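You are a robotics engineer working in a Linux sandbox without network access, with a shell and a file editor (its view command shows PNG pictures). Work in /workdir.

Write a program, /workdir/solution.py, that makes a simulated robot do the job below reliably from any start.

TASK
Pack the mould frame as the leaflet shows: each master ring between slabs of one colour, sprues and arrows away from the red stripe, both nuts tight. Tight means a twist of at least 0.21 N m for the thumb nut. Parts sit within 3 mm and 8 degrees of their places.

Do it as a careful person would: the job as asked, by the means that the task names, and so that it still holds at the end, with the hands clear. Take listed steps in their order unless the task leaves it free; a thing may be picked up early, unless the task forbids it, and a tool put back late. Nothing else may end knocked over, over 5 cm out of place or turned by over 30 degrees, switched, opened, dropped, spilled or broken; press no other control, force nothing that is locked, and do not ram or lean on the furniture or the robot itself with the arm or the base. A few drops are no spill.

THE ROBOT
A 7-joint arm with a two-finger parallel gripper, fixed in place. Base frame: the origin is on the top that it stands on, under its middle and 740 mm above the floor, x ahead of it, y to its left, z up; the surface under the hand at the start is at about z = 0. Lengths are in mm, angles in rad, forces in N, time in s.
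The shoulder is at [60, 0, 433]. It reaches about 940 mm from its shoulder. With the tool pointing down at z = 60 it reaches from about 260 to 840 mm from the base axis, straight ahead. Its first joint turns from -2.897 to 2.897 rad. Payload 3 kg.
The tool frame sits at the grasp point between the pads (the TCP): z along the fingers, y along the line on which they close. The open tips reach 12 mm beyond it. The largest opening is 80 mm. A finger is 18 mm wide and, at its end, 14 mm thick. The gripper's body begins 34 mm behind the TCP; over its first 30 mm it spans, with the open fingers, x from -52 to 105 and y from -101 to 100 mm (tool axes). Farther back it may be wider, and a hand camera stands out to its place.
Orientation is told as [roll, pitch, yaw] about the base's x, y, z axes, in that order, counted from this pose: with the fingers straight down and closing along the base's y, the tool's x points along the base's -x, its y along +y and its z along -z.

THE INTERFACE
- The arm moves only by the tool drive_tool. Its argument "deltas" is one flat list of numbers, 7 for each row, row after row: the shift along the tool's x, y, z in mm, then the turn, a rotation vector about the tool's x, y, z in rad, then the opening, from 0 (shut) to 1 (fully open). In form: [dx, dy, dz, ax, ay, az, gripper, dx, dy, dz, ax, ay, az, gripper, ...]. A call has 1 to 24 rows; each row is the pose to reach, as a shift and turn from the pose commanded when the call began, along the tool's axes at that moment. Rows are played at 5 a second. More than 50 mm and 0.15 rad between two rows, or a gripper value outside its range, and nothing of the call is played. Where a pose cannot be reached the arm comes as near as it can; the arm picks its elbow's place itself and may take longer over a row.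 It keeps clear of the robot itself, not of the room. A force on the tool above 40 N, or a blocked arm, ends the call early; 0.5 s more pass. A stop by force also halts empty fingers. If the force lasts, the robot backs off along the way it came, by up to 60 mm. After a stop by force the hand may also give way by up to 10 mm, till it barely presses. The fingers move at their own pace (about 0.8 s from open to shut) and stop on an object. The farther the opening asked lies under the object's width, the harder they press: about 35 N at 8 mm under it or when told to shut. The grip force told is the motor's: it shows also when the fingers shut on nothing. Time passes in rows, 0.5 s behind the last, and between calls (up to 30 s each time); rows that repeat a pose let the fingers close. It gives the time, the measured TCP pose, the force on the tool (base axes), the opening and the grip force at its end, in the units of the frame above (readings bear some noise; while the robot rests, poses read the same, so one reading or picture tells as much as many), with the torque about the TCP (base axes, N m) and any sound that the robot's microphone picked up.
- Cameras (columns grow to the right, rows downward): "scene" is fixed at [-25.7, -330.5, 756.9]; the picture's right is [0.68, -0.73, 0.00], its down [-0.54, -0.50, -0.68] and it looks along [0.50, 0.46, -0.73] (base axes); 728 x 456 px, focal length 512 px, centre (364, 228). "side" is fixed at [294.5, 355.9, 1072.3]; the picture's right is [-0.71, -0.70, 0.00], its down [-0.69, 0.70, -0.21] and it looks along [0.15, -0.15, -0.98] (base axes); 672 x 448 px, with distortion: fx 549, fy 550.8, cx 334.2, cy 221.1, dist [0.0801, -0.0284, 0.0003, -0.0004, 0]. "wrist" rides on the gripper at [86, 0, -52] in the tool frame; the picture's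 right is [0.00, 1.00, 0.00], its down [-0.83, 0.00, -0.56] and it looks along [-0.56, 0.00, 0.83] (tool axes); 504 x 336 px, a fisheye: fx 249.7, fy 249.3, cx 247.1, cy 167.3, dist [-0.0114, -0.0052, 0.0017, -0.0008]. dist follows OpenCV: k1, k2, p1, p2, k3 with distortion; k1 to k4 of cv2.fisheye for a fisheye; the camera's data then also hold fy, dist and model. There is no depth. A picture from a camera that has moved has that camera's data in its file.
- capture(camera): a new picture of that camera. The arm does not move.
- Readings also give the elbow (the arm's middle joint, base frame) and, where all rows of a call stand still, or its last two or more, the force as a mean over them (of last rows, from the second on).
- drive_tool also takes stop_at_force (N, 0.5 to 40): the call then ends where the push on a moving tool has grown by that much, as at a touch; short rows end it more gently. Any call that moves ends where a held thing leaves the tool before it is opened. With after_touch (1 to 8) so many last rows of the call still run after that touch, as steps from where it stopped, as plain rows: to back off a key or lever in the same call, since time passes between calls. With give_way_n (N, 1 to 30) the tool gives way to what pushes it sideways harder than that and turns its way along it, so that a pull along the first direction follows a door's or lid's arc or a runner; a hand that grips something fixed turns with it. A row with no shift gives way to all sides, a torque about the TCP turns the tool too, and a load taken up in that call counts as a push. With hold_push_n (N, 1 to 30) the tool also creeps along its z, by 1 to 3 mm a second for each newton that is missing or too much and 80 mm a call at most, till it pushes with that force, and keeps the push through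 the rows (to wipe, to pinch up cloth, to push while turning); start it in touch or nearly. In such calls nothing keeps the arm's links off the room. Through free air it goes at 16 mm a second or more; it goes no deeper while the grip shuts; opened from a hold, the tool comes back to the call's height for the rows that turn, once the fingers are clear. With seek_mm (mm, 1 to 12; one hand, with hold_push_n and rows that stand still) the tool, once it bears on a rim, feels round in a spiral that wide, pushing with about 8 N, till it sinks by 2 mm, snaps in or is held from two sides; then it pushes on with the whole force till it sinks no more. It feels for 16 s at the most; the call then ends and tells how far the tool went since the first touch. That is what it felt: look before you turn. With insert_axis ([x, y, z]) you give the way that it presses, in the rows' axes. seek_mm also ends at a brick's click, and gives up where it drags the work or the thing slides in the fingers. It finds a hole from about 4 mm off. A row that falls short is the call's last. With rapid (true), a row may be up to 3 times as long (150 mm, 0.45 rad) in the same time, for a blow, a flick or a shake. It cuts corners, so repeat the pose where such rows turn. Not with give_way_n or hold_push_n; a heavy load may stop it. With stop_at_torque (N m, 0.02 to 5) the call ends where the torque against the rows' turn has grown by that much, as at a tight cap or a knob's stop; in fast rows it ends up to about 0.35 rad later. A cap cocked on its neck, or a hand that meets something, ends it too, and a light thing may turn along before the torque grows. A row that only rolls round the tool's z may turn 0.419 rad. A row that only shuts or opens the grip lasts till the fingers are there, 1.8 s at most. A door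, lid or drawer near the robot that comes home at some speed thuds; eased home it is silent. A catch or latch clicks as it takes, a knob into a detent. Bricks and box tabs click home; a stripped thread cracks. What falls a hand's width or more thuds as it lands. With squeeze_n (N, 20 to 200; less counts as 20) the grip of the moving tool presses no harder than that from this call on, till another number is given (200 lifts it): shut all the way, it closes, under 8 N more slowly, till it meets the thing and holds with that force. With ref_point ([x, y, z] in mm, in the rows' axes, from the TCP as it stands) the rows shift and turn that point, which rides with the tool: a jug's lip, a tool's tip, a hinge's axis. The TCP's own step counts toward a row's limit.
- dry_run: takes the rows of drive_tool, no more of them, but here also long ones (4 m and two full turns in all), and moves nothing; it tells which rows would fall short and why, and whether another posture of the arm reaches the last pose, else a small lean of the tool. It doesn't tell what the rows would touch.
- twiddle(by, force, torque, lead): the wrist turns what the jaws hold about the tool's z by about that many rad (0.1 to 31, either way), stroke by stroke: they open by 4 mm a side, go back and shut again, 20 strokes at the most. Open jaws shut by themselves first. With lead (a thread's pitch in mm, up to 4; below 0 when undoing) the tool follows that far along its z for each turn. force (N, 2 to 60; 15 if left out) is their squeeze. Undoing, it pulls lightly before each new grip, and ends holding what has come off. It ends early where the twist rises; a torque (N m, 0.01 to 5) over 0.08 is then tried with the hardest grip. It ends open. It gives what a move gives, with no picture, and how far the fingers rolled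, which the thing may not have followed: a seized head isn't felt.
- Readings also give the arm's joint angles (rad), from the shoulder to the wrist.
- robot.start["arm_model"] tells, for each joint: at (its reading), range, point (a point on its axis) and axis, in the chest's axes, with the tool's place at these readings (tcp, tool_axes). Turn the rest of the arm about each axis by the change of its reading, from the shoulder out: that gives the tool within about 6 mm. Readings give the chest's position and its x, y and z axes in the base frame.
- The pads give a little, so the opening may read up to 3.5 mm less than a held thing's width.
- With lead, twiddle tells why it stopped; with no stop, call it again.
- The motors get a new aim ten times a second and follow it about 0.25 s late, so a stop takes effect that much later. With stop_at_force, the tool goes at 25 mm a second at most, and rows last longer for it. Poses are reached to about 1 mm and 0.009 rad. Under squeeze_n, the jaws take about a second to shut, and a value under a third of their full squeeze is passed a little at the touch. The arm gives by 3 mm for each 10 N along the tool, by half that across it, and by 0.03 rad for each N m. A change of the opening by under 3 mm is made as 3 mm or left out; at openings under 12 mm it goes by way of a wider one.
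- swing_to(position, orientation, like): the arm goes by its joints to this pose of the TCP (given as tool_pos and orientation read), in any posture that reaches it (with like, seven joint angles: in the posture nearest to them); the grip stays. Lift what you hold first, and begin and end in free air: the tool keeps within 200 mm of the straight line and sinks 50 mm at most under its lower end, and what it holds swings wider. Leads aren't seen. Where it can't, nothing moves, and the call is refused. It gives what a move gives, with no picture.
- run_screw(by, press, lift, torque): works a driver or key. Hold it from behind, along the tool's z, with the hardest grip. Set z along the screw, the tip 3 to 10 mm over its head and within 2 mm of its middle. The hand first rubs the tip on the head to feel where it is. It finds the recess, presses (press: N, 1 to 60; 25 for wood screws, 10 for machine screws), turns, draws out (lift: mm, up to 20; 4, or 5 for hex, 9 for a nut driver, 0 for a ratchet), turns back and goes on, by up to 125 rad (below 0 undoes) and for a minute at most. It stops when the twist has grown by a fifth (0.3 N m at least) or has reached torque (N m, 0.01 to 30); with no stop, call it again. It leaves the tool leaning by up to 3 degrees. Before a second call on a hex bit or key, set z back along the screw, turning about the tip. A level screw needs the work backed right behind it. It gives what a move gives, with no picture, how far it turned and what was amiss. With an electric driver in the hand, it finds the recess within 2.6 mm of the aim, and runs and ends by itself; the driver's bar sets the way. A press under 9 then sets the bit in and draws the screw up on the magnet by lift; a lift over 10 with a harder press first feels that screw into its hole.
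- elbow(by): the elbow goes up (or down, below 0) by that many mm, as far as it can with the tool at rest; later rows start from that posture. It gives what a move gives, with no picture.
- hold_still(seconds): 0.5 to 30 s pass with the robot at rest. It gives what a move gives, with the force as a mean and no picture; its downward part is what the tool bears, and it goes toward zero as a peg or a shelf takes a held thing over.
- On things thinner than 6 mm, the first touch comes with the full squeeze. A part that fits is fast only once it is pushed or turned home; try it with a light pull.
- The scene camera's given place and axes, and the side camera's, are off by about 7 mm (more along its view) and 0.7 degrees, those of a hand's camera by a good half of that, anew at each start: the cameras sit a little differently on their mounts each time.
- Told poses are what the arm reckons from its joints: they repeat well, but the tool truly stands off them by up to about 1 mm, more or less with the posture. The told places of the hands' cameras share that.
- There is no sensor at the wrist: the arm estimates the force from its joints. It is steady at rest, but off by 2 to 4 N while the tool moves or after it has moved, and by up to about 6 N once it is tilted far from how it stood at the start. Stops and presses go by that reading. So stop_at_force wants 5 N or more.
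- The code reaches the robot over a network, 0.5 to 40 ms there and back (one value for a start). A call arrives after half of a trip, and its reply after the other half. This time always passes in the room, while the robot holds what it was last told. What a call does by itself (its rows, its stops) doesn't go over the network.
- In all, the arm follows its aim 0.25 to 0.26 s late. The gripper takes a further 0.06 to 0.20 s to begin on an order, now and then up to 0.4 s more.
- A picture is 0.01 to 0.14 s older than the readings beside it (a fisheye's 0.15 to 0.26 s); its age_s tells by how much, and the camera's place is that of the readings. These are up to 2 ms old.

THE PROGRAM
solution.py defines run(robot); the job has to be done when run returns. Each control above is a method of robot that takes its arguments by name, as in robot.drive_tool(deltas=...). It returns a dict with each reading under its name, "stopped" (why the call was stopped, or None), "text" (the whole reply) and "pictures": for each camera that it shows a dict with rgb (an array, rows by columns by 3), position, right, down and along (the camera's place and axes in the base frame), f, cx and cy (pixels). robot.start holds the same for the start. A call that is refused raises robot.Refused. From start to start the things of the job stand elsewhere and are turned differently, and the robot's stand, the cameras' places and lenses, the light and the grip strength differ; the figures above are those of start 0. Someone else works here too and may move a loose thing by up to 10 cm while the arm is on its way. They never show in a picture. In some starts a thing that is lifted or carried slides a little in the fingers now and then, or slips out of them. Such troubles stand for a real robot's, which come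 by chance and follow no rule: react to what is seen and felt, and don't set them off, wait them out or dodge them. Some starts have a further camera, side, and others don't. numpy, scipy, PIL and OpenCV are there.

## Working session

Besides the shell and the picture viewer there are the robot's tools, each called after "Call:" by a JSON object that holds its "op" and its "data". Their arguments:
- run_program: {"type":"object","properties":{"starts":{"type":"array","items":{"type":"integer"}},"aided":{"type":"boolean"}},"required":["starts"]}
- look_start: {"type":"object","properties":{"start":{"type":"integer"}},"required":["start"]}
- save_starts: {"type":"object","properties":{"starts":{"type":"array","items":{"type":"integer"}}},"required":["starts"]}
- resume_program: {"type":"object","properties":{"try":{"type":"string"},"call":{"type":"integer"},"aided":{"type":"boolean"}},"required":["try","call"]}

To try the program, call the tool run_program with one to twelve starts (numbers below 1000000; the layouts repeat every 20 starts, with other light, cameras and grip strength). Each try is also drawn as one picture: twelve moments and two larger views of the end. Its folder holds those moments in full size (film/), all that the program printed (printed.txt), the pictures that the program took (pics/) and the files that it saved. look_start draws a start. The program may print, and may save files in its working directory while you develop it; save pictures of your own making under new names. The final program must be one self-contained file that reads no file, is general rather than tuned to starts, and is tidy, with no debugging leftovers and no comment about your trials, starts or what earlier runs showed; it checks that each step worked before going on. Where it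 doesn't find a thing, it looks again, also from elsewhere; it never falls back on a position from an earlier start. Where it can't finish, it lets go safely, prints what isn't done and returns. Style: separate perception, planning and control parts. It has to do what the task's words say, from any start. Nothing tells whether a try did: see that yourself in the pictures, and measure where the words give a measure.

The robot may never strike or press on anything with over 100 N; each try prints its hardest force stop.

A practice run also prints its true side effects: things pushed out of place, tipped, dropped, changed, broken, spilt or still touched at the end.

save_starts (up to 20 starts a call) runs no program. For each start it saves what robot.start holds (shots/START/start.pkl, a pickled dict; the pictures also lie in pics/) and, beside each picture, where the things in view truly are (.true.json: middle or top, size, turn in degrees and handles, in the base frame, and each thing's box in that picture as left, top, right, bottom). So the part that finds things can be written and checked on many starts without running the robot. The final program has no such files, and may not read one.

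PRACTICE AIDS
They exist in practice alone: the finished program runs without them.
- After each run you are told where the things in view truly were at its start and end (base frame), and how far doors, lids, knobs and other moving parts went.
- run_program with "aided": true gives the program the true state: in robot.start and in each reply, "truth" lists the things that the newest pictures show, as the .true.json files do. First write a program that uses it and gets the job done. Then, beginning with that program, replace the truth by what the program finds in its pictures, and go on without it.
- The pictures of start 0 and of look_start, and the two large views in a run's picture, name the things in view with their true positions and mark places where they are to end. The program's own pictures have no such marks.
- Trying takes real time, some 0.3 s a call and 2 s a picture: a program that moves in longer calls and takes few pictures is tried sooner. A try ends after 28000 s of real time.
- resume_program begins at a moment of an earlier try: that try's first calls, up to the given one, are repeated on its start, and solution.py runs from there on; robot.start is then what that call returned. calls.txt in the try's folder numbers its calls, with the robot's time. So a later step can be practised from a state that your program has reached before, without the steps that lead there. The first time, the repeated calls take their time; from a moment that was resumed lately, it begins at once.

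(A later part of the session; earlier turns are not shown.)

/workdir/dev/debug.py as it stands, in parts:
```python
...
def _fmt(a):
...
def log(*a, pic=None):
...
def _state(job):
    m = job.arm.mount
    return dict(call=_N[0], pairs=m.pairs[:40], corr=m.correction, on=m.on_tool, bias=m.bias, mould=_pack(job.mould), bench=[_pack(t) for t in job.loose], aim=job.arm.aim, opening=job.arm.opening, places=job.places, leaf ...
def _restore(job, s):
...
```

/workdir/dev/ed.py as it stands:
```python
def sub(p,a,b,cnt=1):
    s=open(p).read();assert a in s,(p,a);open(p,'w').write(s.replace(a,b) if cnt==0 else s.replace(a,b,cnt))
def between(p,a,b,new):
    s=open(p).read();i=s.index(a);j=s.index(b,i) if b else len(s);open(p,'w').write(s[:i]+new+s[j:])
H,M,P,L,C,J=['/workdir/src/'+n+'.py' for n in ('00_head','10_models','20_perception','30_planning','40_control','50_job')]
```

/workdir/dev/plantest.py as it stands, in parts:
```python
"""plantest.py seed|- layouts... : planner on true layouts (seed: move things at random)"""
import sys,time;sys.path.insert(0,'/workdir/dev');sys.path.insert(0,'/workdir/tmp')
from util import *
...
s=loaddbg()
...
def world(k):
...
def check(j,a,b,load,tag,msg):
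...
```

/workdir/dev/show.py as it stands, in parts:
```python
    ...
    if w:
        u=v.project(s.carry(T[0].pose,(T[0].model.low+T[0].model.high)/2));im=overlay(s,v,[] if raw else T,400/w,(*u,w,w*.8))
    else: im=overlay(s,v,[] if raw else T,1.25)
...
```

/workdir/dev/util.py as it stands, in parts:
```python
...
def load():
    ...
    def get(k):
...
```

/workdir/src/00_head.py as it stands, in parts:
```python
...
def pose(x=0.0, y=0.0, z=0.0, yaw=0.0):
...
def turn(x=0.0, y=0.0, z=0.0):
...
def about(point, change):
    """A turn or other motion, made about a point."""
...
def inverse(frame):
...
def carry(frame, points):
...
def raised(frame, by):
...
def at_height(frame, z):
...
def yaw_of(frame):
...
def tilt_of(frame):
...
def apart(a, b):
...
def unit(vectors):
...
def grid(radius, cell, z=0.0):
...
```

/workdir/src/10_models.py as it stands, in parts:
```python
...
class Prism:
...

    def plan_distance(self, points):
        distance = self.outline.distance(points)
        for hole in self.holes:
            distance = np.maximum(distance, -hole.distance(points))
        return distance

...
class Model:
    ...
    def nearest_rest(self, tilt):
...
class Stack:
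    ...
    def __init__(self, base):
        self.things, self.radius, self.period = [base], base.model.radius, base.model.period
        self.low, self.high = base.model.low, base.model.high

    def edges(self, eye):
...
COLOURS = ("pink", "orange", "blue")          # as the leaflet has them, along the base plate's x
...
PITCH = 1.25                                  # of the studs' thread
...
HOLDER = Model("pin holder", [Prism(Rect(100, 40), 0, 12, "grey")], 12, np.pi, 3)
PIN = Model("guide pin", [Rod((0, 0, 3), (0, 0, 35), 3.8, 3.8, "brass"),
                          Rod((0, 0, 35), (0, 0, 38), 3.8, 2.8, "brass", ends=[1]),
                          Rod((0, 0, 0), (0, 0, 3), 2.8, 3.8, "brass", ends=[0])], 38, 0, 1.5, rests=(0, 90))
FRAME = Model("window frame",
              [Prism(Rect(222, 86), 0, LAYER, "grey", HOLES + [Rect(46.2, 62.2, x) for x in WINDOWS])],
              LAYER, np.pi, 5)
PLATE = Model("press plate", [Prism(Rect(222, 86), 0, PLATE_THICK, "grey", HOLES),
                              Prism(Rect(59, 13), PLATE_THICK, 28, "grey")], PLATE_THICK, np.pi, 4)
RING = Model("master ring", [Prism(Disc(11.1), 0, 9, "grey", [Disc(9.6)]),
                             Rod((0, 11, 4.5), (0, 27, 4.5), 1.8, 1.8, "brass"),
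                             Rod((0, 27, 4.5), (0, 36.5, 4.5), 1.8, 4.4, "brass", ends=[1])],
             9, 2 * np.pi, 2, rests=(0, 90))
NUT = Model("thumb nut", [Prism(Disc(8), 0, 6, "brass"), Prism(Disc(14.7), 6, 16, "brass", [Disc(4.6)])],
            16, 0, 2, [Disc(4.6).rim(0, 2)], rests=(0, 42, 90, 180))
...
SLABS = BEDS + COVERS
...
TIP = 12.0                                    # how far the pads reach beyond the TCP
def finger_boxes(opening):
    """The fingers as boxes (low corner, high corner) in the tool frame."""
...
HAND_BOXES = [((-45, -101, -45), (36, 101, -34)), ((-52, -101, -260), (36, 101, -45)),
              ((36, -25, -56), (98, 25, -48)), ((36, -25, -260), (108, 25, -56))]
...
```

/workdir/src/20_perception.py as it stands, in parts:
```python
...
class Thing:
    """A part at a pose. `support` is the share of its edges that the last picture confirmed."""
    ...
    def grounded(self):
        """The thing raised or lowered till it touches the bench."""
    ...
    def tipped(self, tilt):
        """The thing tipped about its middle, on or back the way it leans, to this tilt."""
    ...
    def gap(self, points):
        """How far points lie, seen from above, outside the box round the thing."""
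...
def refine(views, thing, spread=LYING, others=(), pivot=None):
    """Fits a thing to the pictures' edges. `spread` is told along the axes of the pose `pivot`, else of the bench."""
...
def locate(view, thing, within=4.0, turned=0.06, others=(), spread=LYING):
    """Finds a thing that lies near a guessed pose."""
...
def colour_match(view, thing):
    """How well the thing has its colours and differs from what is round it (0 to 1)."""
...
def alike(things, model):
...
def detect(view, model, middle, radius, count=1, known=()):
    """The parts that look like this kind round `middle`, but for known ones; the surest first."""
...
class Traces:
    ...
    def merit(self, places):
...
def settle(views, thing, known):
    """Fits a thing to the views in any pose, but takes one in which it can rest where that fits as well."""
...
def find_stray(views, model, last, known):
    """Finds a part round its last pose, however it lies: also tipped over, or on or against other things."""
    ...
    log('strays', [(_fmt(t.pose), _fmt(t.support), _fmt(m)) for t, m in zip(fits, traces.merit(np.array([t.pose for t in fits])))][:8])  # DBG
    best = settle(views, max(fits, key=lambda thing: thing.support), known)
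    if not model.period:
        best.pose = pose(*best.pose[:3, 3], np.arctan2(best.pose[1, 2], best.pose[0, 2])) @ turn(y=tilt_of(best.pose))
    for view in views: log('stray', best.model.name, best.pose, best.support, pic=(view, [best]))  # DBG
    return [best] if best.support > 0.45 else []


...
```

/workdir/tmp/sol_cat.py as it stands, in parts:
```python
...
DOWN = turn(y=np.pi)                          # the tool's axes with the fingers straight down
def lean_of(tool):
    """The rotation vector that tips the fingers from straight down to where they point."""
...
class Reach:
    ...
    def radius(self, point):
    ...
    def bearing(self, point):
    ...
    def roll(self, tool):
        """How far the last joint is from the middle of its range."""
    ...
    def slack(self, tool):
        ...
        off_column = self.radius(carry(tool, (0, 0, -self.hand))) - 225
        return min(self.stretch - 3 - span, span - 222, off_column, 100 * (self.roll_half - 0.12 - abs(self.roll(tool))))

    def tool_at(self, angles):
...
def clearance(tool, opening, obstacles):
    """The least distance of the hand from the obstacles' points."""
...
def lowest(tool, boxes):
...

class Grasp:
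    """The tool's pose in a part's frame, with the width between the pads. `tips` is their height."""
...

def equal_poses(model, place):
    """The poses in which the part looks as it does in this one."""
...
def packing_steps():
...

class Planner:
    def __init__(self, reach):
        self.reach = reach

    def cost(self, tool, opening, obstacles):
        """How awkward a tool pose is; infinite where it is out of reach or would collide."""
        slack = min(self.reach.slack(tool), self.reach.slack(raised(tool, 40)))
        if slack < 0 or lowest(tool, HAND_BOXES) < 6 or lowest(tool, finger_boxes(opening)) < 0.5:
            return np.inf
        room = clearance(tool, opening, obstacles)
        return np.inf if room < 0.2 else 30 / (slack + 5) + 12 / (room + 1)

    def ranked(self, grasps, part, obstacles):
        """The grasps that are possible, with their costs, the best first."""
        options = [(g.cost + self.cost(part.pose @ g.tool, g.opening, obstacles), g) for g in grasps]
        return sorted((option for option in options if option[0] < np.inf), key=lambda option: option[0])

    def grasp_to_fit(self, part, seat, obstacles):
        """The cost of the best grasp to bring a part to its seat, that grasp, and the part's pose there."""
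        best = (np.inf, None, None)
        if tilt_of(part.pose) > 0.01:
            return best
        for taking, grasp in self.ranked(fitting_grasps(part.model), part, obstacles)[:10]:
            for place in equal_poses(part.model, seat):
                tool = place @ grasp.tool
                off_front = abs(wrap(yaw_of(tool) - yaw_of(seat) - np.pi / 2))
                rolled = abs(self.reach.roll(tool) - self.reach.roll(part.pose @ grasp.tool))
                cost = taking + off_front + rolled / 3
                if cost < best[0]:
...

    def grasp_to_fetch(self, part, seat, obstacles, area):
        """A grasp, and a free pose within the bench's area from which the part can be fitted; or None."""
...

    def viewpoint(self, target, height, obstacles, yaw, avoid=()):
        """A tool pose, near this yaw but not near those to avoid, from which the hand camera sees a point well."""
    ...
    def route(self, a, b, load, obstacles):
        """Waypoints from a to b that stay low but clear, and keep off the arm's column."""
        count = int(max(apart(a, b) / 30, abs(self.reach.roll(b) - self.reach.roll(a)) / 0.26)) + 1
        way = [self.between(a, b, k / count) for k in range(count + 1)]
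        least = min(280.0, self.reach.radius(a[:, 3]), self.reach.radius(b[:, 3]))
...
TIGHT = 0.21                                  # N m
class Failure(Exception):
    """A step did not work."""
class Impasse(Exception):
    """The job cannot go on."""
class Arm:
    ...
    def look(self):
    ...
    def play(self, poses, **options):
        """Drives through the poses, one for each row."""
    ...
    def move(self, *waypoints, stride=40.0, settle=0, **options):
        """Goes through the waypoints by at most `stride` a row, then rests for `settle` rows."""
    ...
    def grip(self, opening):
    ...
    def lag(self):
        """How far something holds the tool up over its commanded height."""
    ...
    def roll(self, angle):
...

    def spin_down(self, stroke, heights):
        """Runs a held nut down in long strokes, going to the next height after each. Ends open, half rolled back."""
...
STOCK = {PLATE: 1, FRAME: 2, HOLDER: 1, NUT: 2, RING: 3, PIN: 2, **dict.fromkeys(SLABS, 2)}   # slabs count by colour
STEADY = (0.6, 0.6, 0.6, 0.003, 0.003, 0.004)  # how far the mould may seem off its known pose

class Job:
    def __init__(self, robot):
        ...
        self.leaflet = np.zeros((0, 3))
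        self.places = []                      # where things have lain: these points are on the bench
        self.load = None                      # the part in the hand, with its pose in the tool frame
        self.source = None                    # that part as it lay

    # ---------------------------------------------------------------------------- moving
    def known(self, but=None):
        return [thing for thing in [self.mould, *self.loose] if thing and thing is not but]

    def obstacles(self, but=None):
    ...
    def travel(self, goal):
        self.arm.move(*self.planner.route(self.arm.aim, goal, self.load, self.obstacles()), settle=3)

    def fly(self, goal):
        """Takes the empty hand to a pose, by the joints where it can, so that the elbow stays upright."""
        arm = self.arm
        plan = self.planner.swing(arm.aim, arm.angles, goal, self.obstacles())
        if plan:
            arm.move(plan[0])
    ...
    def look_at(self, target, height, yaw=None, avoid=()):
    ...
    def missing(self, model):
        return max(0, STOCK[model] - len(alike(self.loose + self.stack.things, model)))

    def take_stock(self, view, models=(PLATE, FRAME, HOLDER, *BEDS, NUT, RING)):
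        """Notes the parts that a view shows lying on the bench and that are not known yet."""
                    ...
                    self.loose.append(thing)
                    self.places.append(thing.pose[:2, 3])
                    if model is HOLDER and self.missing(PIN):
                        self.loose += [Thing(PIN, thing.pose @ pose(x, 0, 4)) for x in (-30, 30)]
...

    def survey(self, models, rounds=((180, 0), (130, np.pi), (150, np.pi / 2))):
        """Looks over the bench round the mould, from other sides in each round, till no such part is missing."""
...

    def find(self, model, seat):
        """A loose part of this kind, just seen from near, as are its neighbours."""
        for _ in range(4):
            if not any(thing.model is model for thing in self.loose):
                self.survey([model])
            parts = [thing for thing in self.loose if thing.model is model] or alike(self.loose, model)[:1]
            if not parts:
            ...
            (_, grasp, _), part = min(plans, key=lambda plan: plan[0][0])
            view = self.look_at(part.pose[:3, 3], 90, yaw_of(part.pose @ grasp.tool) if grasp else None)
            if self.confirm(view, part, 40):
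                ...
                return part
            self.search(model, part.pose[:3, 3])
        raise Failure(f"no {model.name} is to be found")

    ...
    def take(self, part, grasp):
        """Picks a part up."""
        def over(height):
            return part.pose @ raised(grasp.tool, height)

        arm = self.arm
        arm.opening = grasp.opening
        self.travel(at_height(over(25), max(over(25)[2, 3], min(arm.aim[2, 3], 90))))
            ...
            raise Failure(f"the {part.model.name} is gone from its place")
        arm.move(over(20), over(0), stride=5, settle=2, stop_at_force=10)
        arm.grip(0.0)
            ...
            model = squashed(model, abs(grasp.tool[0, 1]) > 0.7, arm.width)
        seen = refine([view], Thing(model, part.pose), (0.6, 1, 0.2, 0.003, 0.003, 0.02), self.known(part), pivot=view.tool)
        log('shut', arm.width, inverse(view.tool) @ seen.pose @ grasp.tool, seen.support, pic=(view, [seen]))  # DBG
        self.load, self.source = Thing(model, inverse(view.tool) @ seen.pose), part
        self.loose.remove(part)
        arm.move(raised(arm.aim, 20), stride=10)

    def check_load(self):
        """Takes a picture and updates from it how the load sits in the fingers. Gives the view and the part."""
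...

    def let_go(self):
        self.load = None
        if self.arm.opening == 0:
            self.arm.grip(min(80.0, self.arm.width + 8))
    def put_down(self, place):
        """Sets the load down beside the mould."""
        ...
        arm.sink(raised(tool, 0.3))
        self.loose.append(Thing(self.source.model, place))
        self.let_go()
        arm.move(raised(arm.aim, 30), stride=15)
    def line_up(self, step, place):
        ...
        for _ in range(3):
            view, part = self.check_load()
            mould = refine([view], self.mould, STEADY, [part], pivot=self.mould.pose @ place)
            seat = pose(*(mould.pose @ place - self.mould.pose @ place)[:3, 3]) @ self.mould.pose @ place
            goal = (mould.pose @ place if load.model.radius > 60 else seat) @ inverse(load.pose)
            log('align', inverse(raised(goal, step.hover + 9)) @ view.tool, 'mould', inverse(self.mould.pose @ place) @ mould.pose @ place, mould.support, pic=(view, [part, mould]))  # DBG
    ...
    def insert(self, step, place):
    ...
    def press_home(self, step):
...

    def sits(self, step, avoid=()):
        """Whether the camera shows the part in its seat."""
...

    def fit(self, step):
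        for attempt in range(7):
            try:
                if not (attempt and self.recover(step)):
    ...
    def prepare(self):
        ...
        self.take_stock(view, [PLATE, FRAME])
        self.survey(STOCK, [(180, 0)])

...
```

View /workdir/tmp/a.png

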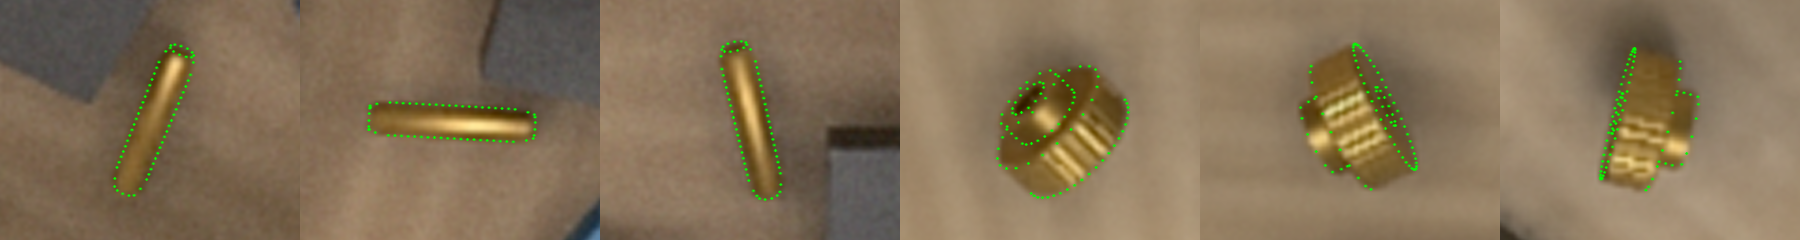

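```bash
cd /workdir && cat > tmp/e3.py <<'E'
import sys; sys.path.insert(0,'/workdir/dev')
from ed import *
# ---- planning
sub(L,'''        return min(self.stretch - 3 - span, span - 222, off_column, 100 * (self.roll_half - 0.12 - abs(self.roll(tool))))
''','''        outward = unit(tool[:2, 3] - self.shoulder[:2]) @ tool[:2, 2]
        wrist = min(self.roll_half - 0.12 - abs(self.roll(tool)), 0.4 + self.radius(tool[:, 3]) / 2000 - outward)
        return min(self.stretch - 3 - span, span - 222, off_column, 100 * wrist)
''')
between(L,'class Grasp:','def equal_poses','''def clears_bench(tool, opening):
    return lowest(tool, finger_boxes(opening)) > 0.4 and lowest(tool, HAND_BOXES) > 4


def hold_at(x, y, tips, yaw, lean=0.0):
    """The tool's pose over a point, with the finger tips at the height `tips`."""
    return pose(x, y, tips + TIP * np.cos(lean) + 9 * abs(np.sin(lean)), yaw) @ DOWN @ turn(y=lean)


class Grasp:
    """The tool's pose in a part's frame, with the width between the pads."""

    def __init__(self, tool, width, cost=0.0, spare=10.0):
        self.tool, self.width, self.cost, self.opening = tool, width, cost, min(80.0, width + spare)


ACROSS, ALONG, ALL_ROUND = (np.pi / 2, -np.pi / 2), (0, np.pi), np.radians(np.arange(0, 360, 15))
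NUT_GRIP, NUT_WIDTH = 4.0, 29.5               # the height of the finger tips on a nut, and their gap


def fitting_grasps(model):
    """The grasps with which a part can be put in its place."""
    if model is PIN:
        leans = np.radians(np.arange(-24, 25, 6))
        return [Grasp(hold_at(0, 0, 18, yaw, lean), 7.5) for yaw in ALL_ROUND for lean in leans]
    if model is NUT:
        return [Grasp(hold_at(0, 0, NUT_GRIP, yaw), NUT_WIDTH) for yaw in ALL_ROUND]
    if model is FRAME:
        return [Grasp(hold_at(0, 0, 2, yaw), 69.8) for yaw in ACROSS]
    if model is PLATE:
        return [Grasp(hold_at(0, 0, 9, yaw), 60) for yaw in ACROSS]
    if model is RING:
        skews = (-0.6, -0.3, 0, 0.3, 0.6)
        return [Grasp(hold_at(0, 0, 1.8, yaw + skew), 22.2, 4 * abs(skew)) for yaw in ACROSS for skew in skews]
    return ([Grasp(hold_at(0, 0, 4, yaw), 44.9) for yaw in ACROSS]
            + [Grasp(hold_at(0, 0, 4, yaw), 60.8, 2) for yaw in ALONG])


def fetching_grasps(model):
    """The grasps with which a part can be shifted to where it is easier to take."""
    if model is PIN:
        return fitting_grasps(model)
    if model is NUT:
        holds = [(0, 0, tips, yaw, NUT_WIDTH, tips / 2, 10) for yaw in ALL_ROUND for tips in (4, 10)]
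    elif model is FRAME:
        bars = [(0, y, 69.8, abs(y) / 3) for y in (-18, -9, 0, 9, 18)]
        bars += [(-29, 0, 11.8, 2), (29, 0, 11.8, 2), (-96, 0, 30, 6), (96, 0, 30, 6)]
        holds = [(x, y, 2, yaw, width, cost, 10) for x, y, width, cost in bars for yaw in ACROSS]
    elif model is PLATE:
        holds = [(0, 0, 9, yaw, 60, 0, 10) for yaw in ACROSS] + [(0, 0, 9, yaw, 13, 2, 10) for yaw in ALONG]
    elif model is RING:
        holds = [(0, 0, tips, yaw + skew, 22.2, abs(skew) + tips, 8)
                 for yaw in ACROSS for skew in np.linspace(-0.75, 0.75, 7) for tips in (1.8, 5.5)]
        holds += [(0, 12.7, 1.2, yaw, 47.6, 5, 8) for yaw in ALONG] + [(0, 29, 1.2, yaw, 8, 7, 10) for yaw in ACROSS]
    else:
        sides = [(0, y, yaw, 44.9) for y in (-24, -12, 0, 12, 24) for yaw in ACROSS]
        sides += [(x, 0, yaw, 60.8) for x in (-17, -9, 0, 9, 17) for yaw in ALONG]
        holds = [(x, y, tips, yaw + skew, width, abs(x + y) / 6 + tips + 25 * abs(skew), 10 + 40 * abs(skew))
                 for x, y, yaw, width in sides for tips, skew in ((2, 0), (7, 0), (2, -0.25), (2, 0.25))]
    leans = np.radians(np.arange(-20, 41, 5))
    return [Grasp(hold_at(x, y, tips, yaw, lean), *rest) for x, y, tips, yaw, *rest in holds for lean in leans]


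def turning_grasps(part):
    """The grasps along its y with which a part that has tipped over can be turned back."""
    pivots = {PIN: [(0, z, 7.5) for z in (7, 19, 31)], NUT: [(0, 11, NUT_WIDTH)], RING: [(12.7, 4.5, 47.6)]}
    on_pads = ((0, 4), (0, 9), (-4, 8), (4, 8), (-6.5, 10), (6.5, 10))
    upright = turn(y=np.arctan2(part.pose[2, 0], part.pose[2, 2]))
    turns = [upright @ pose(yaw=yaw) @ DOWN @ turn(y=lean) for yaw in ALONG for lean in np.radians(np.arange(-36, 55, 3))]
    return [Grasp(pose(0, y, z) @ axes @ pose(-u, 0, -v), width, np.hypot(u, v) / 2 + abs(z - 19) / 12)
            for y, z, width in pivots.get(part.model, ()) for axes in turns for u, v in on_pads]


def turned_back(part):
    """The part on the bench, turned towards upright as far as one grasp allows. A pin stands on either end."""
    rest = part.model.nearest_rest(tilt_of(part.pose))
    tilts = (0, np.pi) if part.model is PIN else [max(0, rest - np.radians(76))]
    return [part.tipped(tilt).grounded() for tilt in tilts if rest]


def keeping_clear(grasps, parts):
    """The grasps with which the hand keeps off the bench for at least one of the parts' poses."""
    return [grasp for grasp in grasps if any(clears_bench(part.pose @ grasp.tool, grasp.opening) for part in parts)]


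''')
between(L,'class Planner:','    def grasp_to_fit','''class Planner:
    def __init__(self, reach):
        self.reach = reach
        self.area = np.float32([reach.shoulder[:2]])          # the outline of what is known to be bench

    def note_bench(self, point):
        self.area = cv2.convexHull(np.float32([*self.area, point[:2]]))[:, 0]

    def off_bench(self, point):
        return -cv2.pointPolygonTest(self.area, point[:2].tolist(), True)

    def cost(self, tool, opening, obstacles):
        """How awkward a tool pose is; infinite where it is out of reach or would collide."""
        slack = min(self.reach.slack(tool), self.reach.slack(raised(tool, 40)))
        if slack < 0 or not clears_bench(tool, opening) or self.off_bench(carry(tool, (0, 0, -self.reach.hand))) > 110:
            return np.inf
        room = clearance(tool, opening, obstacles)
        return np.inf if room < 0.2 else 30 / (slack + 5) + 12 / (room + 1)

    def ranked(self, grasps, part, obstacles):
        """The grasps that are possible, with their costs, the best first."""
        options = []
        for grasp in grasps:
            tool = part.pose @ grasp.tool
            options.append((grasp.cost + 12 * (np.pi - tilt_of(tool)) + self.cost(tool, grasp.opening, obstacles), grasp))
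        return sorted((option for option in options if option[0] < np.inf), key=lambda option: option[0])

''')
sub(L,'if tilt_of(part.pose) > 0.01:','if not part.is_level:')
between(L,'    def grasp_to_fetch','    def viewpoint','''    def free_places(self, part, obstacles):
        """The part at free places on the bench, the nearest first."""
        low = obstacles[obstacles[:, 2] < 101]
        changes = itertools.product(grid(270, 18).reshape(-1, 3), ALL_ROUND[::3] - np.pi)
        for shift, yaw in sorted(changes, key=lambda change: np.linalg.norm(change[0]) + 80 * abs(change[1])):
            middle = part.middle + shift
            if self.off_bench(middle) < 0 and 290 < self.reach.radius(middle) < 740:
                there = Thing(part.model, about(part.middle, pose(*shift, yaw)) @ part.pose)
                if there.gap(low).min() > max(12, 40 - part.model.radius):
                    yield there

    def is_handy(self, part, seat, obstacles):
        """Whether a part at this pose is easy to take to its seat."""
        grasp = self.grasp_to_fit(part, seat, obstacles)[1]
        return grasp is not None and self.cost(part.pose @ grasp.tool, grasp.opening, obstacles) < 3

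    def grasp_to_fetch(self, part, seat, obstacles):
        """A grasp and a free pose at which the part stands more upright, or else is easier to take; or None."""
        def first_easy(options, there):
            return next((g for g in options if self.cost(there.pose @ g.tool, g.opening, obstacles) < 4), None)

        grasps = fetching_grasps(part.model) + turning_grasps(part) * (not part.is_level)
        grasps = [grasp for _, grasp in self.ranked(grasps, part, obstacles)]
        resting = part.tipped(part.model.nearest_rest(tilt_of(part.pose))).grounded()
        onward = keeping_clear(keeping_clear(turning_grasps(resting), turned_back(resting)), [resting])
        for goal in turned_back(part) + [resting]:
            suited = keeping_clear(grasps, [goal])[:12]
            for there in self.free_places(goal, obstacles) if suited else ():
                grasp = first_easy(suited, there)
                if grasp and (goal is not resting or first_easy(onward, there) or self.is_handy(there, seat, obstacles)):
                    return grasp, there.pose
        return None

''')
sub(L,'''        count = int(max(apart(a, b) / 30, abs(self.reach.roll(b) - self.reach.roll(a)) / 0.26)) + 1
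''','''        turned = max(abs(self.reach.roll(b) - self.reach.roll(a)), np.linalg.norm(lean_of(b) - lean_of(a)))
        count = int(max(apart(a, b) / 30, turned / 0.26)) + 1
''')
# ---- models
between(M,'''
    def plan_distance(self, points):
        return self.things[0]''','''

COLOURS''','')
sub(M,'''        self.low, self.high = base.model.low, base.model.high
''','')
# ---- control
between(C,'    def spin_down',None,'''    def grip_nut(self):
        self.grip(0.0)
        if abs(self.width - NUT_WIDTH) > 3:
            raise Failure("the fingers do not hold the nut")

    def spin_down(self, stroke, heights):
        """Runs a held nut down in long strokes, going to the next height after each. Ends open, half rolled back."""
        for height in heights:
            if self.opening:
                self.roll(-stroke / 2)
                self.grip_nut()
            self.roll(stroke)
            log('stroke', self.lag(), self.force, self.torque, self.width)  # DBG
            self.opening = NUT_WIDTH + 9
            self.play([self.aim])
            self.play([at_height(self.aim, height)])
            self.roll(-stroke / 2)

    def twist(self):
        """Turns a nut on slowly by one stroke, or till it keeps bearing the torque asked. Tells whether it does."""
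        def feel():
            self.play([self.aim @ turn(z=step)] * 2)
            return self.torque[2]

        back, step, torques, tight = 2.5, 0.08, [], False
        self.roll(-back)
        free = [feel() for _ in range(8)]
        self.grip_nut()
        while len(torques) < 52 and not tight:
            torques.append(feel() - np.mean(free))
            tight = sum(torque >= TIGHT for torque in torques[-20:]) >= 5
        log('torque', tight, np.mean(free), np.array(torques))  # DBG
        self.grip(NUT_WIDTH + 9)
        self.roll(back - step * len(free + torques))
        return tight


''')
# ---- job
sub(J,'''        self.places = []                      # where things have lain: these points are on the bench
''','')
sub(J,'''        self.source = None                    # that part as it lay
''','''        self.last = None                      # where that part lay, or where it left the hand
''')
sub(J,'''        return [thing for thing in [self.mould, *self.loose] if thing and thing is not but]
''','''        packed = [Thing(thing.model, self.mould.pose @ thing.pose) for thing in self.stack.things if self.mould]
        return packed + [thing for thing in self.loose if thing is not but]
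''')
sub(J,'''        self.arm.move(*self.planner.route(self.arm.aim, goal, self.load, self.obstacles()), settle=3)
''','''        way = self.planner.route(self.arm.aim, goal, self.load, self.obstacles())
        self.arm.move(*way, stride=20 if self.load else 40, settle=3)
''')
sub(J,'''        return max(0, STOCK[model] - len(alike(self.loose + self.stack.things, model)))''','''        return max(0, STOCK[model] - len(alike(self.known(), model)))''')
sub(J,'''                    self.places.append(thing.pose[:2, 3])
                    if model is HOLDER and self.missing(PIN):''','''                    self.planner.note_bench(thing.pose[:, 3])
                    if model is HOLDER:''')
between(J,'    def survey(','    def find(self','''    def survey(self, height, turned):
        """Looks over the bench round the mould, from one side, till no part is missing."""
        for spot in AROUND:
            if any(self.missing(model) for model in STOCK):
                yaw = yaw_of(self.mould.pose) + np.pi / 2 + turned
                self.take_stock(self.look_at((self.mould.pose @ spot)[:3, 3], height, yaw))

    def search(self, model, last):
        """Looks from three sides round a pose, if a part of this kind has got away."""
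        if self.missing(model):
            views = []
            for _ in range(3):
                views.append(self.look_at(last[:3, 3] * [1, 1, 0], 140, avoid=[view.tool for view in views]))
            self.loose += find_stray(views, model, last, self.known())
            for view in views:
                self.take_stock(view)

    def confirm(self, view, part, within):
        """Updates a part's pose from a near view. Tells whether it is still there, and forgets it if not."""
        others = self.known(part)
        if within > 5 and part.is_level and part.pose[2, 3] < 1 and part.model is not PIN:
            found = detect(view, part.model, part.pose[:, 3], within, 1, others)
            log('confirm', part.model.name, [(t.model.name, _fmt(inverse(part.pose) @ t.pose), _fmt(t.support), _fmt(colour_match(view, t))) for t in found], pic=(view, found or [part]))  # DBG
        else:
            seen = locate(view, part, min(within, 4), 0.04, others)
            log('confirm', part.model.name, inverse(part.pose) @ seen.pose, seen.support, colour_match(view, seen), pic=(view, [seen]))  # DBG
            found = [seen] * bool(seen.support + colour_match(view, seen) * (0.3 if part.model is PIN else 0.1) > 0.45)
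        if found and found[0].model is part.model:
            part.pose = found[0].pose
            return True
        self.loose = [thing for thing in self.loose if thing is not part] + found[:1]
        return False

''')
sub(J,'''            if not any(thing.model is model for thing in self.loose):
                self.survey([model])
''','''            for spot in AROUND:
                self.search(model, self.mould.pose @ spot)
''')
sub(J,'''            view = self.look_at(part.pose[:3, 3], 90,''','''            view = self.look_at(part.middle, 90,''')
sub(J,'self.search(model, part.pose[:3, 3])','self.search(model, part.pose)')
between(J,'        def over(height):','        arm = self.arm\n        arm.opening = grasp','''        def over(height):
            tool = part.pose @ grasp.tool
            return pose(*height * unit([0, 0, 1] - tool[2, 1] * tool[:3, 1])) @ tool

''')
sub(J,'''        arm = self.arm
        arm.opening = grasp.opening
''','''        arm = self.arm
        arm.opening, self.last = grasp.opening, part.pose
''')
sub(J,'''        arm.move(over(20), over(0)''','''        self.loose.remove(part)
        arm.move(over(20), over(0)''')
sub(J,'''        self.load, self.source = Thing(model, inverse(view.tool) @ seen.pose), part
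        self.loose.remove(part)
''','''        self.load = Thing(model, inverse(view.tool) @ seen.pose)
''')
sub(J,'self.known(part), pivot=view.tool)','self.known(), view.tool)')
sub(J,'''    def let_go(self):
        self.load = None
''','''    def unload(self):
        if self.load:
            self.load, self.last = None, self.arm.pose @ self.load.pose

    def let_go(self):
        self.unload()
''')
sub(J,'''        self.loose.append(Thing(self.source.model, place))
''','')
sub(J,'''            view, part = self.check_load()
''','''            view, part = self.check_load()
            if part.support < 0.3:
                raise Failure(f"the {step.model.name} sits askew in the fingers")
''')
between(J,'    def sits(','    def fit(','''    def sits(self, step, heights=(0,), avoid=()):
        """Whether the camera shows the part in its seat, or at one of these heights over it."""
        seat = self.mould.pose @ step.seat
        view = self.look_at(seat[:3, 3], 100, avoid=avoid)
        mould = refine([view], self.mould, STEADY, [Thing(step.model, seat)], seat)
        for height in heights:
            place = raised(mould.pose @ step.seat, height)
            part = refine([view], Thing(step.model, place), (1, 1, 0.3, 0.005, 0.005, 0.05), [mould])
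            log('placed', inverse(place) @ part.pose, part.support, colour_match(view, part), pic=(view, [part, mould]))  # DBG
            if part.support > 0.47 and np.linalg.norm((part.pose - place)[:3, 3]) < 2.5:
                return True
        return False

    def nut_hold(self, step):
        """The tool's pose on the seated nut, with the last joint in the middle of its range."""
        stud = (self.mould.pose @ step.seat)[:3, 3]
        return hold_at(*stud[:2], stud[2] + NUT_GRIP, self.reach.bearing(stud) + self.reach.roll_middle)

    def screw_on(self, step):
        """Puts the held nut on its stud and runs it down till it is tight."""
        arm, hold, stroke = self.arm, self.nut_hold(step), np.radians(300)
        spun = yaw_of(hold) + stroke / 2 - yaw_of(self.mould.pose @ step.seat @ inverse(self.load.pose))
        self.insert(step, step.seat @ pose(yaw=spun))
        arm.play([pose(*arm.aim[:2, 3], arm.aim[2, 3] - 1.9, yaw_of(arm.aim)) @ DOWN] * 2)
        log('preload', arm.lag(), arm.force)  # DBG
        self.unload()
        turns = np.arange(stroke, step.rest / PITCH * 2 * np.pi, stroke) / (2 * np.pi)
        arm.spin_down(stroke, hold[2, 3] + step.rest - PITCH * turns)
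        self.tighten()

    def tighten(self):
        if not any(self.arm.twist() for _ in range(12)):
            raise Impasse("the nut does not get tight")

    def ready(self, model, seat):
        """A loose part, the grasp to fit it and its pose in the seat. A part that lies badly is laid better first."""
        for _ in range(6):
            part = self.find(model, seat)
            _, grasp, place = self.planner.grasp_to_fit(part, seat, self.obstacles(part))
            if grasp:
                log('grasp', _, grasp.tool)  # DBG
                return part, grasp, place
            plan = self.planner.grasp_to_fetch(part, seat, self.obstacles(part))
            if plan is None:
                self.loose.remove(part)
                self.search(model, part.pose)
                break
            grasp, place = plan
            log('fetch', grasp.tool, part.pose, place, 'tools', part.pose @ grasp.tool, place @ grasp.tool)  # DBG
            self.take(part, grasp)
            self.put_down(place)
            self.loose += [Thing(part.model, place)] * bool(part.is_level)
            self.search(model, place)
        raise Failure(f"the hand cannot get at the {model.name}")

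    def bring(self, step):
        """Finds the step's part and puts it in its seat."""
        part, grasp, place = self.ready(step.model, self.mould.pose @ step.seat)
        self.take(part, grasp)
        if step.model is NUT:
            self.screw_on(step)
        else:
            self.insert(step, inverse(self.mould.pose) @ place)
            self.let_go()
        if step.model in SLABS:
            self.press_home(step)
        self.arm.move(raised(self.arm.aim, 25), stride=13)
        if not self.sits(step):
            raise Failure(f"the {step.model.name} does not sit in its place")

    def free_hand(self):
        """Puts back what the hand still holds, and lifts it clear."""
        arm = self.arm
        log('recover', arm.width, arm.pose, pic=(arm.look(), [Thing(self.load.model, arm.pose @ self.load.pose)] if self.load else [self.mould]))  # DBG
        if self.load and arm.width > 2:
            arm.move(raised(arm.aim, 10), stride=5)
            self.put_down(self.last)
        else:
            self.let_go()
            arm.move(raised(arm.aim, 30), stride=15)

    def recover(self, step):
        """Finds out where the part has got to after a failure. Tells whether the step is done all the same."""
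        arm, tool = self.arm, self.arm.pose
        self.free_hand()
        near_seat = self.missing(step.model) and apart(self.last, self.mould.pose @ step.seat) < 40
        if not (near_seat and self.sits(step, np.arange(0, step.rest + 1, 2.5), [tool])):
            self.search(step.model, self.last)
            return False
        if step.model is NUT:
            arm.opening = NUT_WIDTH + 9
            self.travel(raised(self.nut_hold(step), 30))
            arm.move(self.nut_hold(step), stride=5, stop_at_force=10)
            self.tighten()
            arm.move(raised(arm.aim, 25), stride=13)
        return True

''')
sub(J,'''        for attempt in range(7):
''','''        self.last = self.mould.pose
        for attempt in range(10):
''')
sub(J,'''        self.survey(STOCK, [(180, 0)])''','''        for height, turned in ((180, 0), (130, np.pi), (150, np.pi / 2)):
            self.survey(height, turned)''')
sub(J,'''STEADY = ''','''AROUND = [pose(x, y) for x, y in ((-240, 70), (-240, -130), (0, -140), (240, -90), (240, 110), (0, 130))]
STEADY = ''')
E
python3 tmp/e3.py && sed -i 's/places=job.places/places=job.planner.area/; s/job.places = s\[.places.\]; /[job.planner.note_bench(p) for p in s["places"]]; /' dev/debug.py && sed -i 's/(T\[0\].model.low+T\[0\].model.high)\/2/(T[0].model.low+T[0].model.high)\/2 if hasattr(T[0].model,"low") else (0,0,20)/' dev/show.py && cat dev/plantest.py tmp/dbg1.py; grep -c 'stock' runs/023_*/log.txt | head -20; for d in runs/02[13]_*; do awk '/== step 0/{exit} /stock/{n++} END{printf "%d ", n}' $d/log.txt; done
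```

```text
"""plantest.py seed|- layouts... : planner on true layouts (seed: move things at random)"""
import sys,time;sys.path.insert(0,'/workdir/dev');sys.path.insert(0,'/workdir/tmp')
from util import *
from truth import truth
s=loaddbg()
class R: pass
def world(k):
    r=R();r.start=pickle.load(open(f'/workdir/shots/{k}/start.pkl','rb'));j=s.Job(r)
    b=(497,153,-135) if k in (0,1,6,9,15,18,19) else (459,-243,180) if k in (3,5,7,16) else (244,461,-90) if k==8 else (533,118,-135)
    j.mould=s.Thing(j.stack,s.pose(b[0],b[1],0,np.radians(b[2])))
    card=s.Prism(s.LEAFLET,0,1,'p');j.leaflet=s.carry(j.mould.pose@s.pose(*{1:(24,194),2:(43,191),8:(38,190),5:(8,193)}.get(k,(0,198)))@s.LEAFLET_LEAN,np.vstack([card.rims(5)[:,:3],card.spots(8)]))
    for t in truth(k):
        m=s._MODELS.get(t['name'].replace('rubber ',''))
        if m: j.loose.append(s.Thing(m,s.pose(*t['centre'][:2],4*(m is s.PIN),np.radians(t['yaw']))@s.pose(0,-12.7*(m is s.RING))))
    P=s.alike(j.loose,s.PIN)
    if len(P)==2: j.loose.append(s.Thing(s.HOLDER,s.pose(*(P[0].pose[:2,3]+P[1].pose[:2,3])/2,0,s.yaw_of(P[0].pose))))
    j.places=[t.pose[:2,3].copy() for t in j.loose];j.rng=np.array(r.start['arm_model']['range']);return j
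def rows(j,a,way):
    out=[]
    for b in way: out+=[j.planner.between(a,b,x) for x in (.5,1)];a=b
    return out
def check(j,a,b,load,tag,msg):
    W=rows(j,a,j.planner.route(a,b,load,j.obstacles()));m=min(j.reach.slack(p) for p in W)
    if m<-2: msg.append(f'{tag} slack {m:.0f}')
    if max(p[2,3] for p in W)>200: msg.append(f'{tag} high')
def step(j,st):
    seat=j.mould.pose@st.seat;msg=[]
    for rep in range(3):
        parts=[t for t in j.loose if t.model is st.model]
        if not parts: return []
        (c,g,place),part=min([(j.planner.grasp_to_fit(p,seat,j.obstacles(p)),p) for p in parts],key=lambda p:p[0][0])
        v=j.planner.viewpoint(part.pose[:3,3],90,j.obstacles(),s.yaw_of(part.pose@g.tool) if g else 0.3)
        if v is None: msg.append('NOVIEW');break
        if v[2,3]>100: msg.append('view z%d'%v[2,3])
        if g is None:
            t=time.time();plan=j.planner.grasp_to_fetch(part,seat,j.obstacles(part),cv2.convexHull(np.float32(j.places)))
            if plan is None: msg.append('NOFETCH r%.0f %s'%(j.reach.radius(part.pose[:,3]),s._fmt(s.inverse(j.mould.pose)@part.pose)));break
            gg,place=plan;msg.append('fetch %.0fmm %.0fs'%(s.apart(place,part.pose),time.time()-t))
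        else: gg=g
        q=j.reach.posture(part.pose@gg.tool);mq=np.minimum(q-j.rng[:,0],j.rng[:,1]-q)
        if mq.min()<.02: msg.append('joint%d %.2f'%(mq.argmin()+1,mq.min()))
        check(j,v,s.at_height(part.pose@gg.tool,90),None,'to',msg)
        j.loose.remove(part);check(j,s.raised(part.pose@gg.tool,20),s.raised(place@gg.tool,st.hover+9 if g else 22),s.Thing(part.model,s.inverse(gg.tool)),'carry',msg)
        if g: return msg
        part=s.Thing(part.model,place);j.loose.append(part)
    j.loose.remove(part);return msg
if __name__=='__main__':
  for k in map(int,sys.argv[2:]):
    j=world(k);out=[];rng=np.random.default_rng([int(sys.argv[1]),k]) if sys.argv[1]!='-' else None
    for st in s.packing_steps():
        if rng and st.model is not s.PIN:
            for t in [t for t in j.loose if t.model is st.model][:1]:
                for _ in range(30):
                    a=rng.uniform(0,7);d=rng.uniform(50,90);n=s.Thing(t.model,s.pose(d*np.cos(a),d*np.sin(a))@t.pose@s.pose(yaw=rng.uniform(-.3,.3)))
                    O=j.obstacles(t);loc=s.carry(s.inverse(j.mould.pose),n.points)
                    if n.gap(O[len(s.STAND):]).min()>8 and n.gap(s.STAND).min()>0 and loc[:,0].max()<365: t.pose=n.pose;break
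        m=step(j,st);j.stack.things.append(s.Thing(st.model,st.seat))
        if rng: m=[x for x in m if not x.startswith(('fetch','view'))]
        if m: out.append(st.model.name+': '+', '.join(m))
    print(k,' | '.join(out),flush=True)
import sys;sys.path.insert(0,'dev')
from util import *
s=loaddbg()
class R: pass
def job(run,k):
    r=R();r.start=pickle.load(open('shots/%d/start.pkl'%(int(run.split('_')[1])%20),'rb'));j=s.Job(r)
    s._restore(j,pickle.load(open(rundir(run)+'/dbg.pkl','rb'))['states'][k]);return j
if __name__=='__main__':
    j=job('21_0',9);f=j.on_bench(s.FRAME)[0];print(f.pose[:3,3]);
    for y in (0,1,2): print(j.planner.viewpoint(f.pose[:3,3],90,j.obstacles(),y) is None)
    for run,k,m in (('21_5',7,s.RING),('21_9',11,s.COVERS[1])):
        j=job(run,k);seat=j.mould.pose@s.packing_steps()[k].seat
        for t in j.on_bench(m):
            O=j.obstacles(t);print(s._fmt(t.pose))
            G=s.fetching_grasps(m);G=sorted(G,key=lambda g:-j.reach.slack(t.pose@g.tool))[:10]
            for g in G: print('  ',s._fmt(g.tool),'slack %.1f %.1f clear %.1f'%(j.reach.slack(t.pose@g.tool),j.reach.slack(s.raised(t.pose@g.tool,40)),s.clearance(t.pose@g.tool,g.opening,O)),'place %.1f %.1f'%(j.reach.slack(s.raised(seat@g.tool,10)),s.clearance(s.raised(seat@g.tool,10),g.width+6,O)))
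runs/023_start12/log.txt:15
runs/023_start13/log.txt:16
runs/023_start14/log.txt:18
runs/023_start15/log.txt:16
runs/023_start16/log.txt:17
runs/023_start17/log.txt:16
runs/023_start18/log.txt:18
runs/023_start19/log.txt:18
runs/023_start21/log.txt:16
runs/023_start25/log.txt:16
runs/023_start28/log.txt:17
runs/023_start31/log.txt:15
16 16 16 16 16 16 16 16 16 16 16 16 15 15 15 15 15 15 15 15 15 15 15 15 
```

```bash
cd /workdir && cat > tmp/e4.py <<'E'
import sys; sys.path.insert(0,'/workdir/dev')
from ed import *
sub(J,'''            for spot in AROUND:
                self.search(model, self.mould.pose @ spot)
''','''            for spot in 2 * AROUND:
                if not any(thing.model is model for thing in self.loose):
                    self.search(model, self.mould.pose @ spot)
''')
sub(J,'''            if not parts:
                break
''','''            if not parts:
                raise Impasse(f"no {model.name} is to be found")
''')
sub(J,'''        raise Failure(f"no {model.name} is to be found")''','''        raise Failure(f"the {model.name} is not where it was seen")''')
sub(P,'''    best = settle(views, max(fits, key=lambda thing: thing.support), known)
''','''    best = settle(views, max(fits, key=lambda thing: thing.support + traces.merit(thing.pose[None])[0] / 4), known)
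''')
sub(P,"best.pose, best.support, pic","best.pose, best.support, traces.merit(best.pose[None])[0], pic")
T='/workdir/dev/plantest.py'
sub(T,"j.places=[t.pose[:2,3].copy() for t in j.loose]","[j.planner.note_bench(t.pose[:,3]) for t in j.loose]")
sub(T,",cv2.convexHull(np.float32(j.places))","")
E
python3 tmp/e4.py; cat > dev/droptest.py <<'E'
"""droptest.py seed n layouts: planner on dropped pins and nuts"""
from plantest import *
def top(j,t):
    h=0
    for o in j.known():
        for b in o.model.bodies:
            if (b.plan_distance(s.carry(s.inverse(o.pose),t.points))<0).any():
                if isinstance(b,s.Rod) or b.plan_distance(s.carry(s.inverse(o.pose),t.middle))>0: return None
                h=max(h,o.pose[2,3]+b.top)
    return h
for k in map(int,sys.argv[3:]):
  for n in range(int(sys.argv[2])):
    j=world(k);rng=np.random.default_rng([int(sys.argv[1]),k,n]);S=s.packing_steps();i=[0,1,0,1,14,15][n%6];st=S[i];m=st.model
    for q in S[:i]:
        j.stack.things.append(s.Thing(q.model,q.seat));L=[t for t in j.loose if t.model is q.model]
        if L: j.loose.remove(L[0])
    L=[t for t in j.loose if t.model is m]
    if not L: continue
    src=L[0];j.loose.remove(src);seat=j.mould.pose@st.seat
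    while True:
        u=rng.random();p=src.pose[:2,3]*(1-u)+u*seat[:2,3]+rng.normal(0,15,2)
        part=s.Thing(m,s.pose(*p,0,rng.uniform(0,7))@s.turn(y=rng.choice(m.rests[1:]))).grounded();h=top(j,part)
        if h is not None: part.pose=s.raised(part.pose,h);break
    msg=[];t=time.time()
    for rep in range(5):
        if part.is_level: break
        plan=j.planner.grasp_to_fetch(part,seat,j.obstacles())
        if plan is None: msg.append('NOFETCH r%.0f %s'%(j.reach.radius(part.pose[:,3]),s._fmt(s.inverse(j.mould.pose)@part.pose)));break
        g,place=plan;ln=lambda T:np.degrees(np.arcsin(T[2,0]))
        msg.append('%.0f>%.0f lean %.0f>%.0f d%.0f'%(np.degrees(s.tilt_of(part.pose)),np.degrees(s.tilt_of(place)),ln(part.pose@g.tool),ln(place@g.tool),s.apart(place,part.pose)))
        check(j,s.raised(part.pose@g.tool,20),s.raised(place@g.tool,22),s.Thing(m,s.inverse(g.tool)),'carry',msg)
        part=s.Thing(m,place);part=s.Thing(m,s.pose(*part.middle[:2])) if m is s.PIN and abs(place[2,2])>.9 else part.tipped(m.nearest_rest(s.tilt_of(place))).grounded()
    if part.is_level and j.planner.grasp_to_fit(part,seat,j.obstacles())[1] is None: msg.append('NOFIT')
    print(k,m.name[-3:],'h%d'%h,'%.0fs'%(time.time()-t),', '.join(msg),flush=True)
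E
cd dev; (python3 droptest.py 0 12 0 3 > ../tmp/o1.txt 2>&1 &  python3 droptest.py 0 12 2 8 > ../tmp/o2.txt 2>&1; wait); cat ../tmp/o1.txt ../tmp/o2.txt
```

```text
0 pin h12 4s 90>180 lean -30>60 d251
0 pin h14 3s 90>180 lean -27>63 d163
0 pin h12 4s 90>90 lean -0>0 d226, 90>0 lean -30>60 d72
0 pin h14 3s 90>0 lean -36>54 d225
0 nut h44 1s 90>14 lean -36>40 d60
0 nut h0 1s 90>14 lean -30>46 d7
0 pin h12 3s 90>0 lean 51>-39 d236
0 pin h14 3s 90>180 lean -27>63 d196
0 pin h12 3s 90>90 lean -0>-0 d237, 90>180 lean -30>60 d126
0 pin h14 3s 90>180 lean 54>-36 d197
0 nut h0 7s 90>90 lean -0>0 d90, 90>14 lean -33>43 d62
0 nut h0 1s 42>0 lean -12>30 d5
3 pin h14 3s 90>0 lean -36>54 d88
3 pin h12 2s 90>180 lean 51>-39 d61
3 pin h14 3s 90>0 lean -33>57 d73
3 pin h6 4s 90>0 lean -30>60 d285
3 nut h0 5s 180>180 lean 6>6 d18, 180>141 lean 0>39 d133, 180>140 lean 3>43 d5, 180>140 lean 3>43 d5, 180>140 lean 3>43 d5
3 nut h0 1s 90>14 lean 45>-31 d41
3 pin h0 9s 90>90 lean -0>-0 d185, 90>90 lean -0>-0 d0, 90>90 lean -0>-0 d0, 90>90 lean -0>-0 d0, 90>90 lean -0>-0 d0
3 pin h14 4s 90>0 lean -33>57 d258
3 pin h0 11s 90>90 lean -0>0 d55, 90>90 lean 0>0 d0, 90>90 lean 0>0 d0, 90>90 lean 0>0 d0, 90>90 lean 0>0 d0
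3 pin h6 5s 90>90 lean -0>-0 d241, 90>180 lean -30>60 d273
3 nut h0 5s 90>90 lean -0>0 d65, 90>14 lean 42>-34 d60
3 nut h0 1s 90>14 lean -33>43 d44
2 pin h12 2s NOFETCH r731 [-205.3 130.7 15.8|yaw -166.8 tilt 90.0]
2 pin h0 3s 90>90 lean -0>-0 d298, 90>180 lean -30>60 d22
2 pin h12 2s NOFETCH r773 [-251.7 134.8 15.8|yaw 17.2 tilt 90.0]
2 pin h14 3s 90>0 lean -33>57 d258
2 nut h0 1s 42>0 lean -3>35 d5
2 nut h0 2s 90>14 lean -33>43 d103
2 pin h0 2s 90>90 lean -0>-0 d306, 90>0 lean -30>60 d95
2 pin h14 3s 90>180 lean -36>54 d221
2 pin h14 2s 90>0 lean -33>57 d236
2 pin h6 5s 90>90 lean -0>0 d216, 90>180 lean -30>60 d275
2 nut h0 2s 180>180 lean 39>39 d40, 180>141 lean 3>42 d5, 180>140 lean 3>43 d5, 180>140 lean 3>43 d5, 180>140 lean 3>43 d5
2 nut h0 2s 90>14 lean -33>43 d87
8 pin h12 11s 90>90 lean -0>-0 d137, 90>90 lean -0>-0 d0, 90>90 lean -0>-0 d0, 90>90 lean -0>-0 d0, 90>90 lean -0>-0 d0
8 pin h14 12s 90>90 lean -0>-0 d242, 90>90 lean 0>0 d0, 90>90 lean 0>0 d0, 90>90 lean 0>0 d0, 90>90 lean 0>0 d0
8 pin h0 1s NOFETCH r614 [-125.5 -0.7 3.8|yaw 114.8 tilt 90.0]
8 pin h14 3s 90>0 lean -30>60 d153
8 nut h0 2s 42>0 lean 9>-33 d81
8 nut h0 3s 90>90 lean -0>0 d72, 90>14 lean 45>-31 d6
8 pin h12 8s 90>90 lean -0>-0 d140, 90>90 lean -0>-0 d0, 90>90 lean -0>-0 d0, 90>90 lean -0>-0 d0, 90>90 lean -0>-0 d0
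8 pin h6 22s 90>90 lean -0>-0 d222, 90>90 lean -0>-0 d0, 90>90 lean -0>-0 d0, 90>90 lean -0>-0 d0, 90>90 lean -0>-0 d0
8 pin h0 0s NOFETCH r702 [-207.4 31.2 3.8|yaw -102.8 tilt 90.0]
8 pin h6 13s 90>90 lean -0>-0 d176, 90>90 lean 0>0 d0, 90>90 lean 0>0 d0, 90>90 lean 0>0 d0, 90>90 lean 0>0 d0
8 nut h0 1s 42>0 lean -7>35 d5
8 nut h0 2s 180>180 lean -0>0 d0, 180>141 lean -3>36 d5, 180>140 lean -3>37 d5, 180>140 lean -3>37 d5, 180>140 lean -3>37 d5
```

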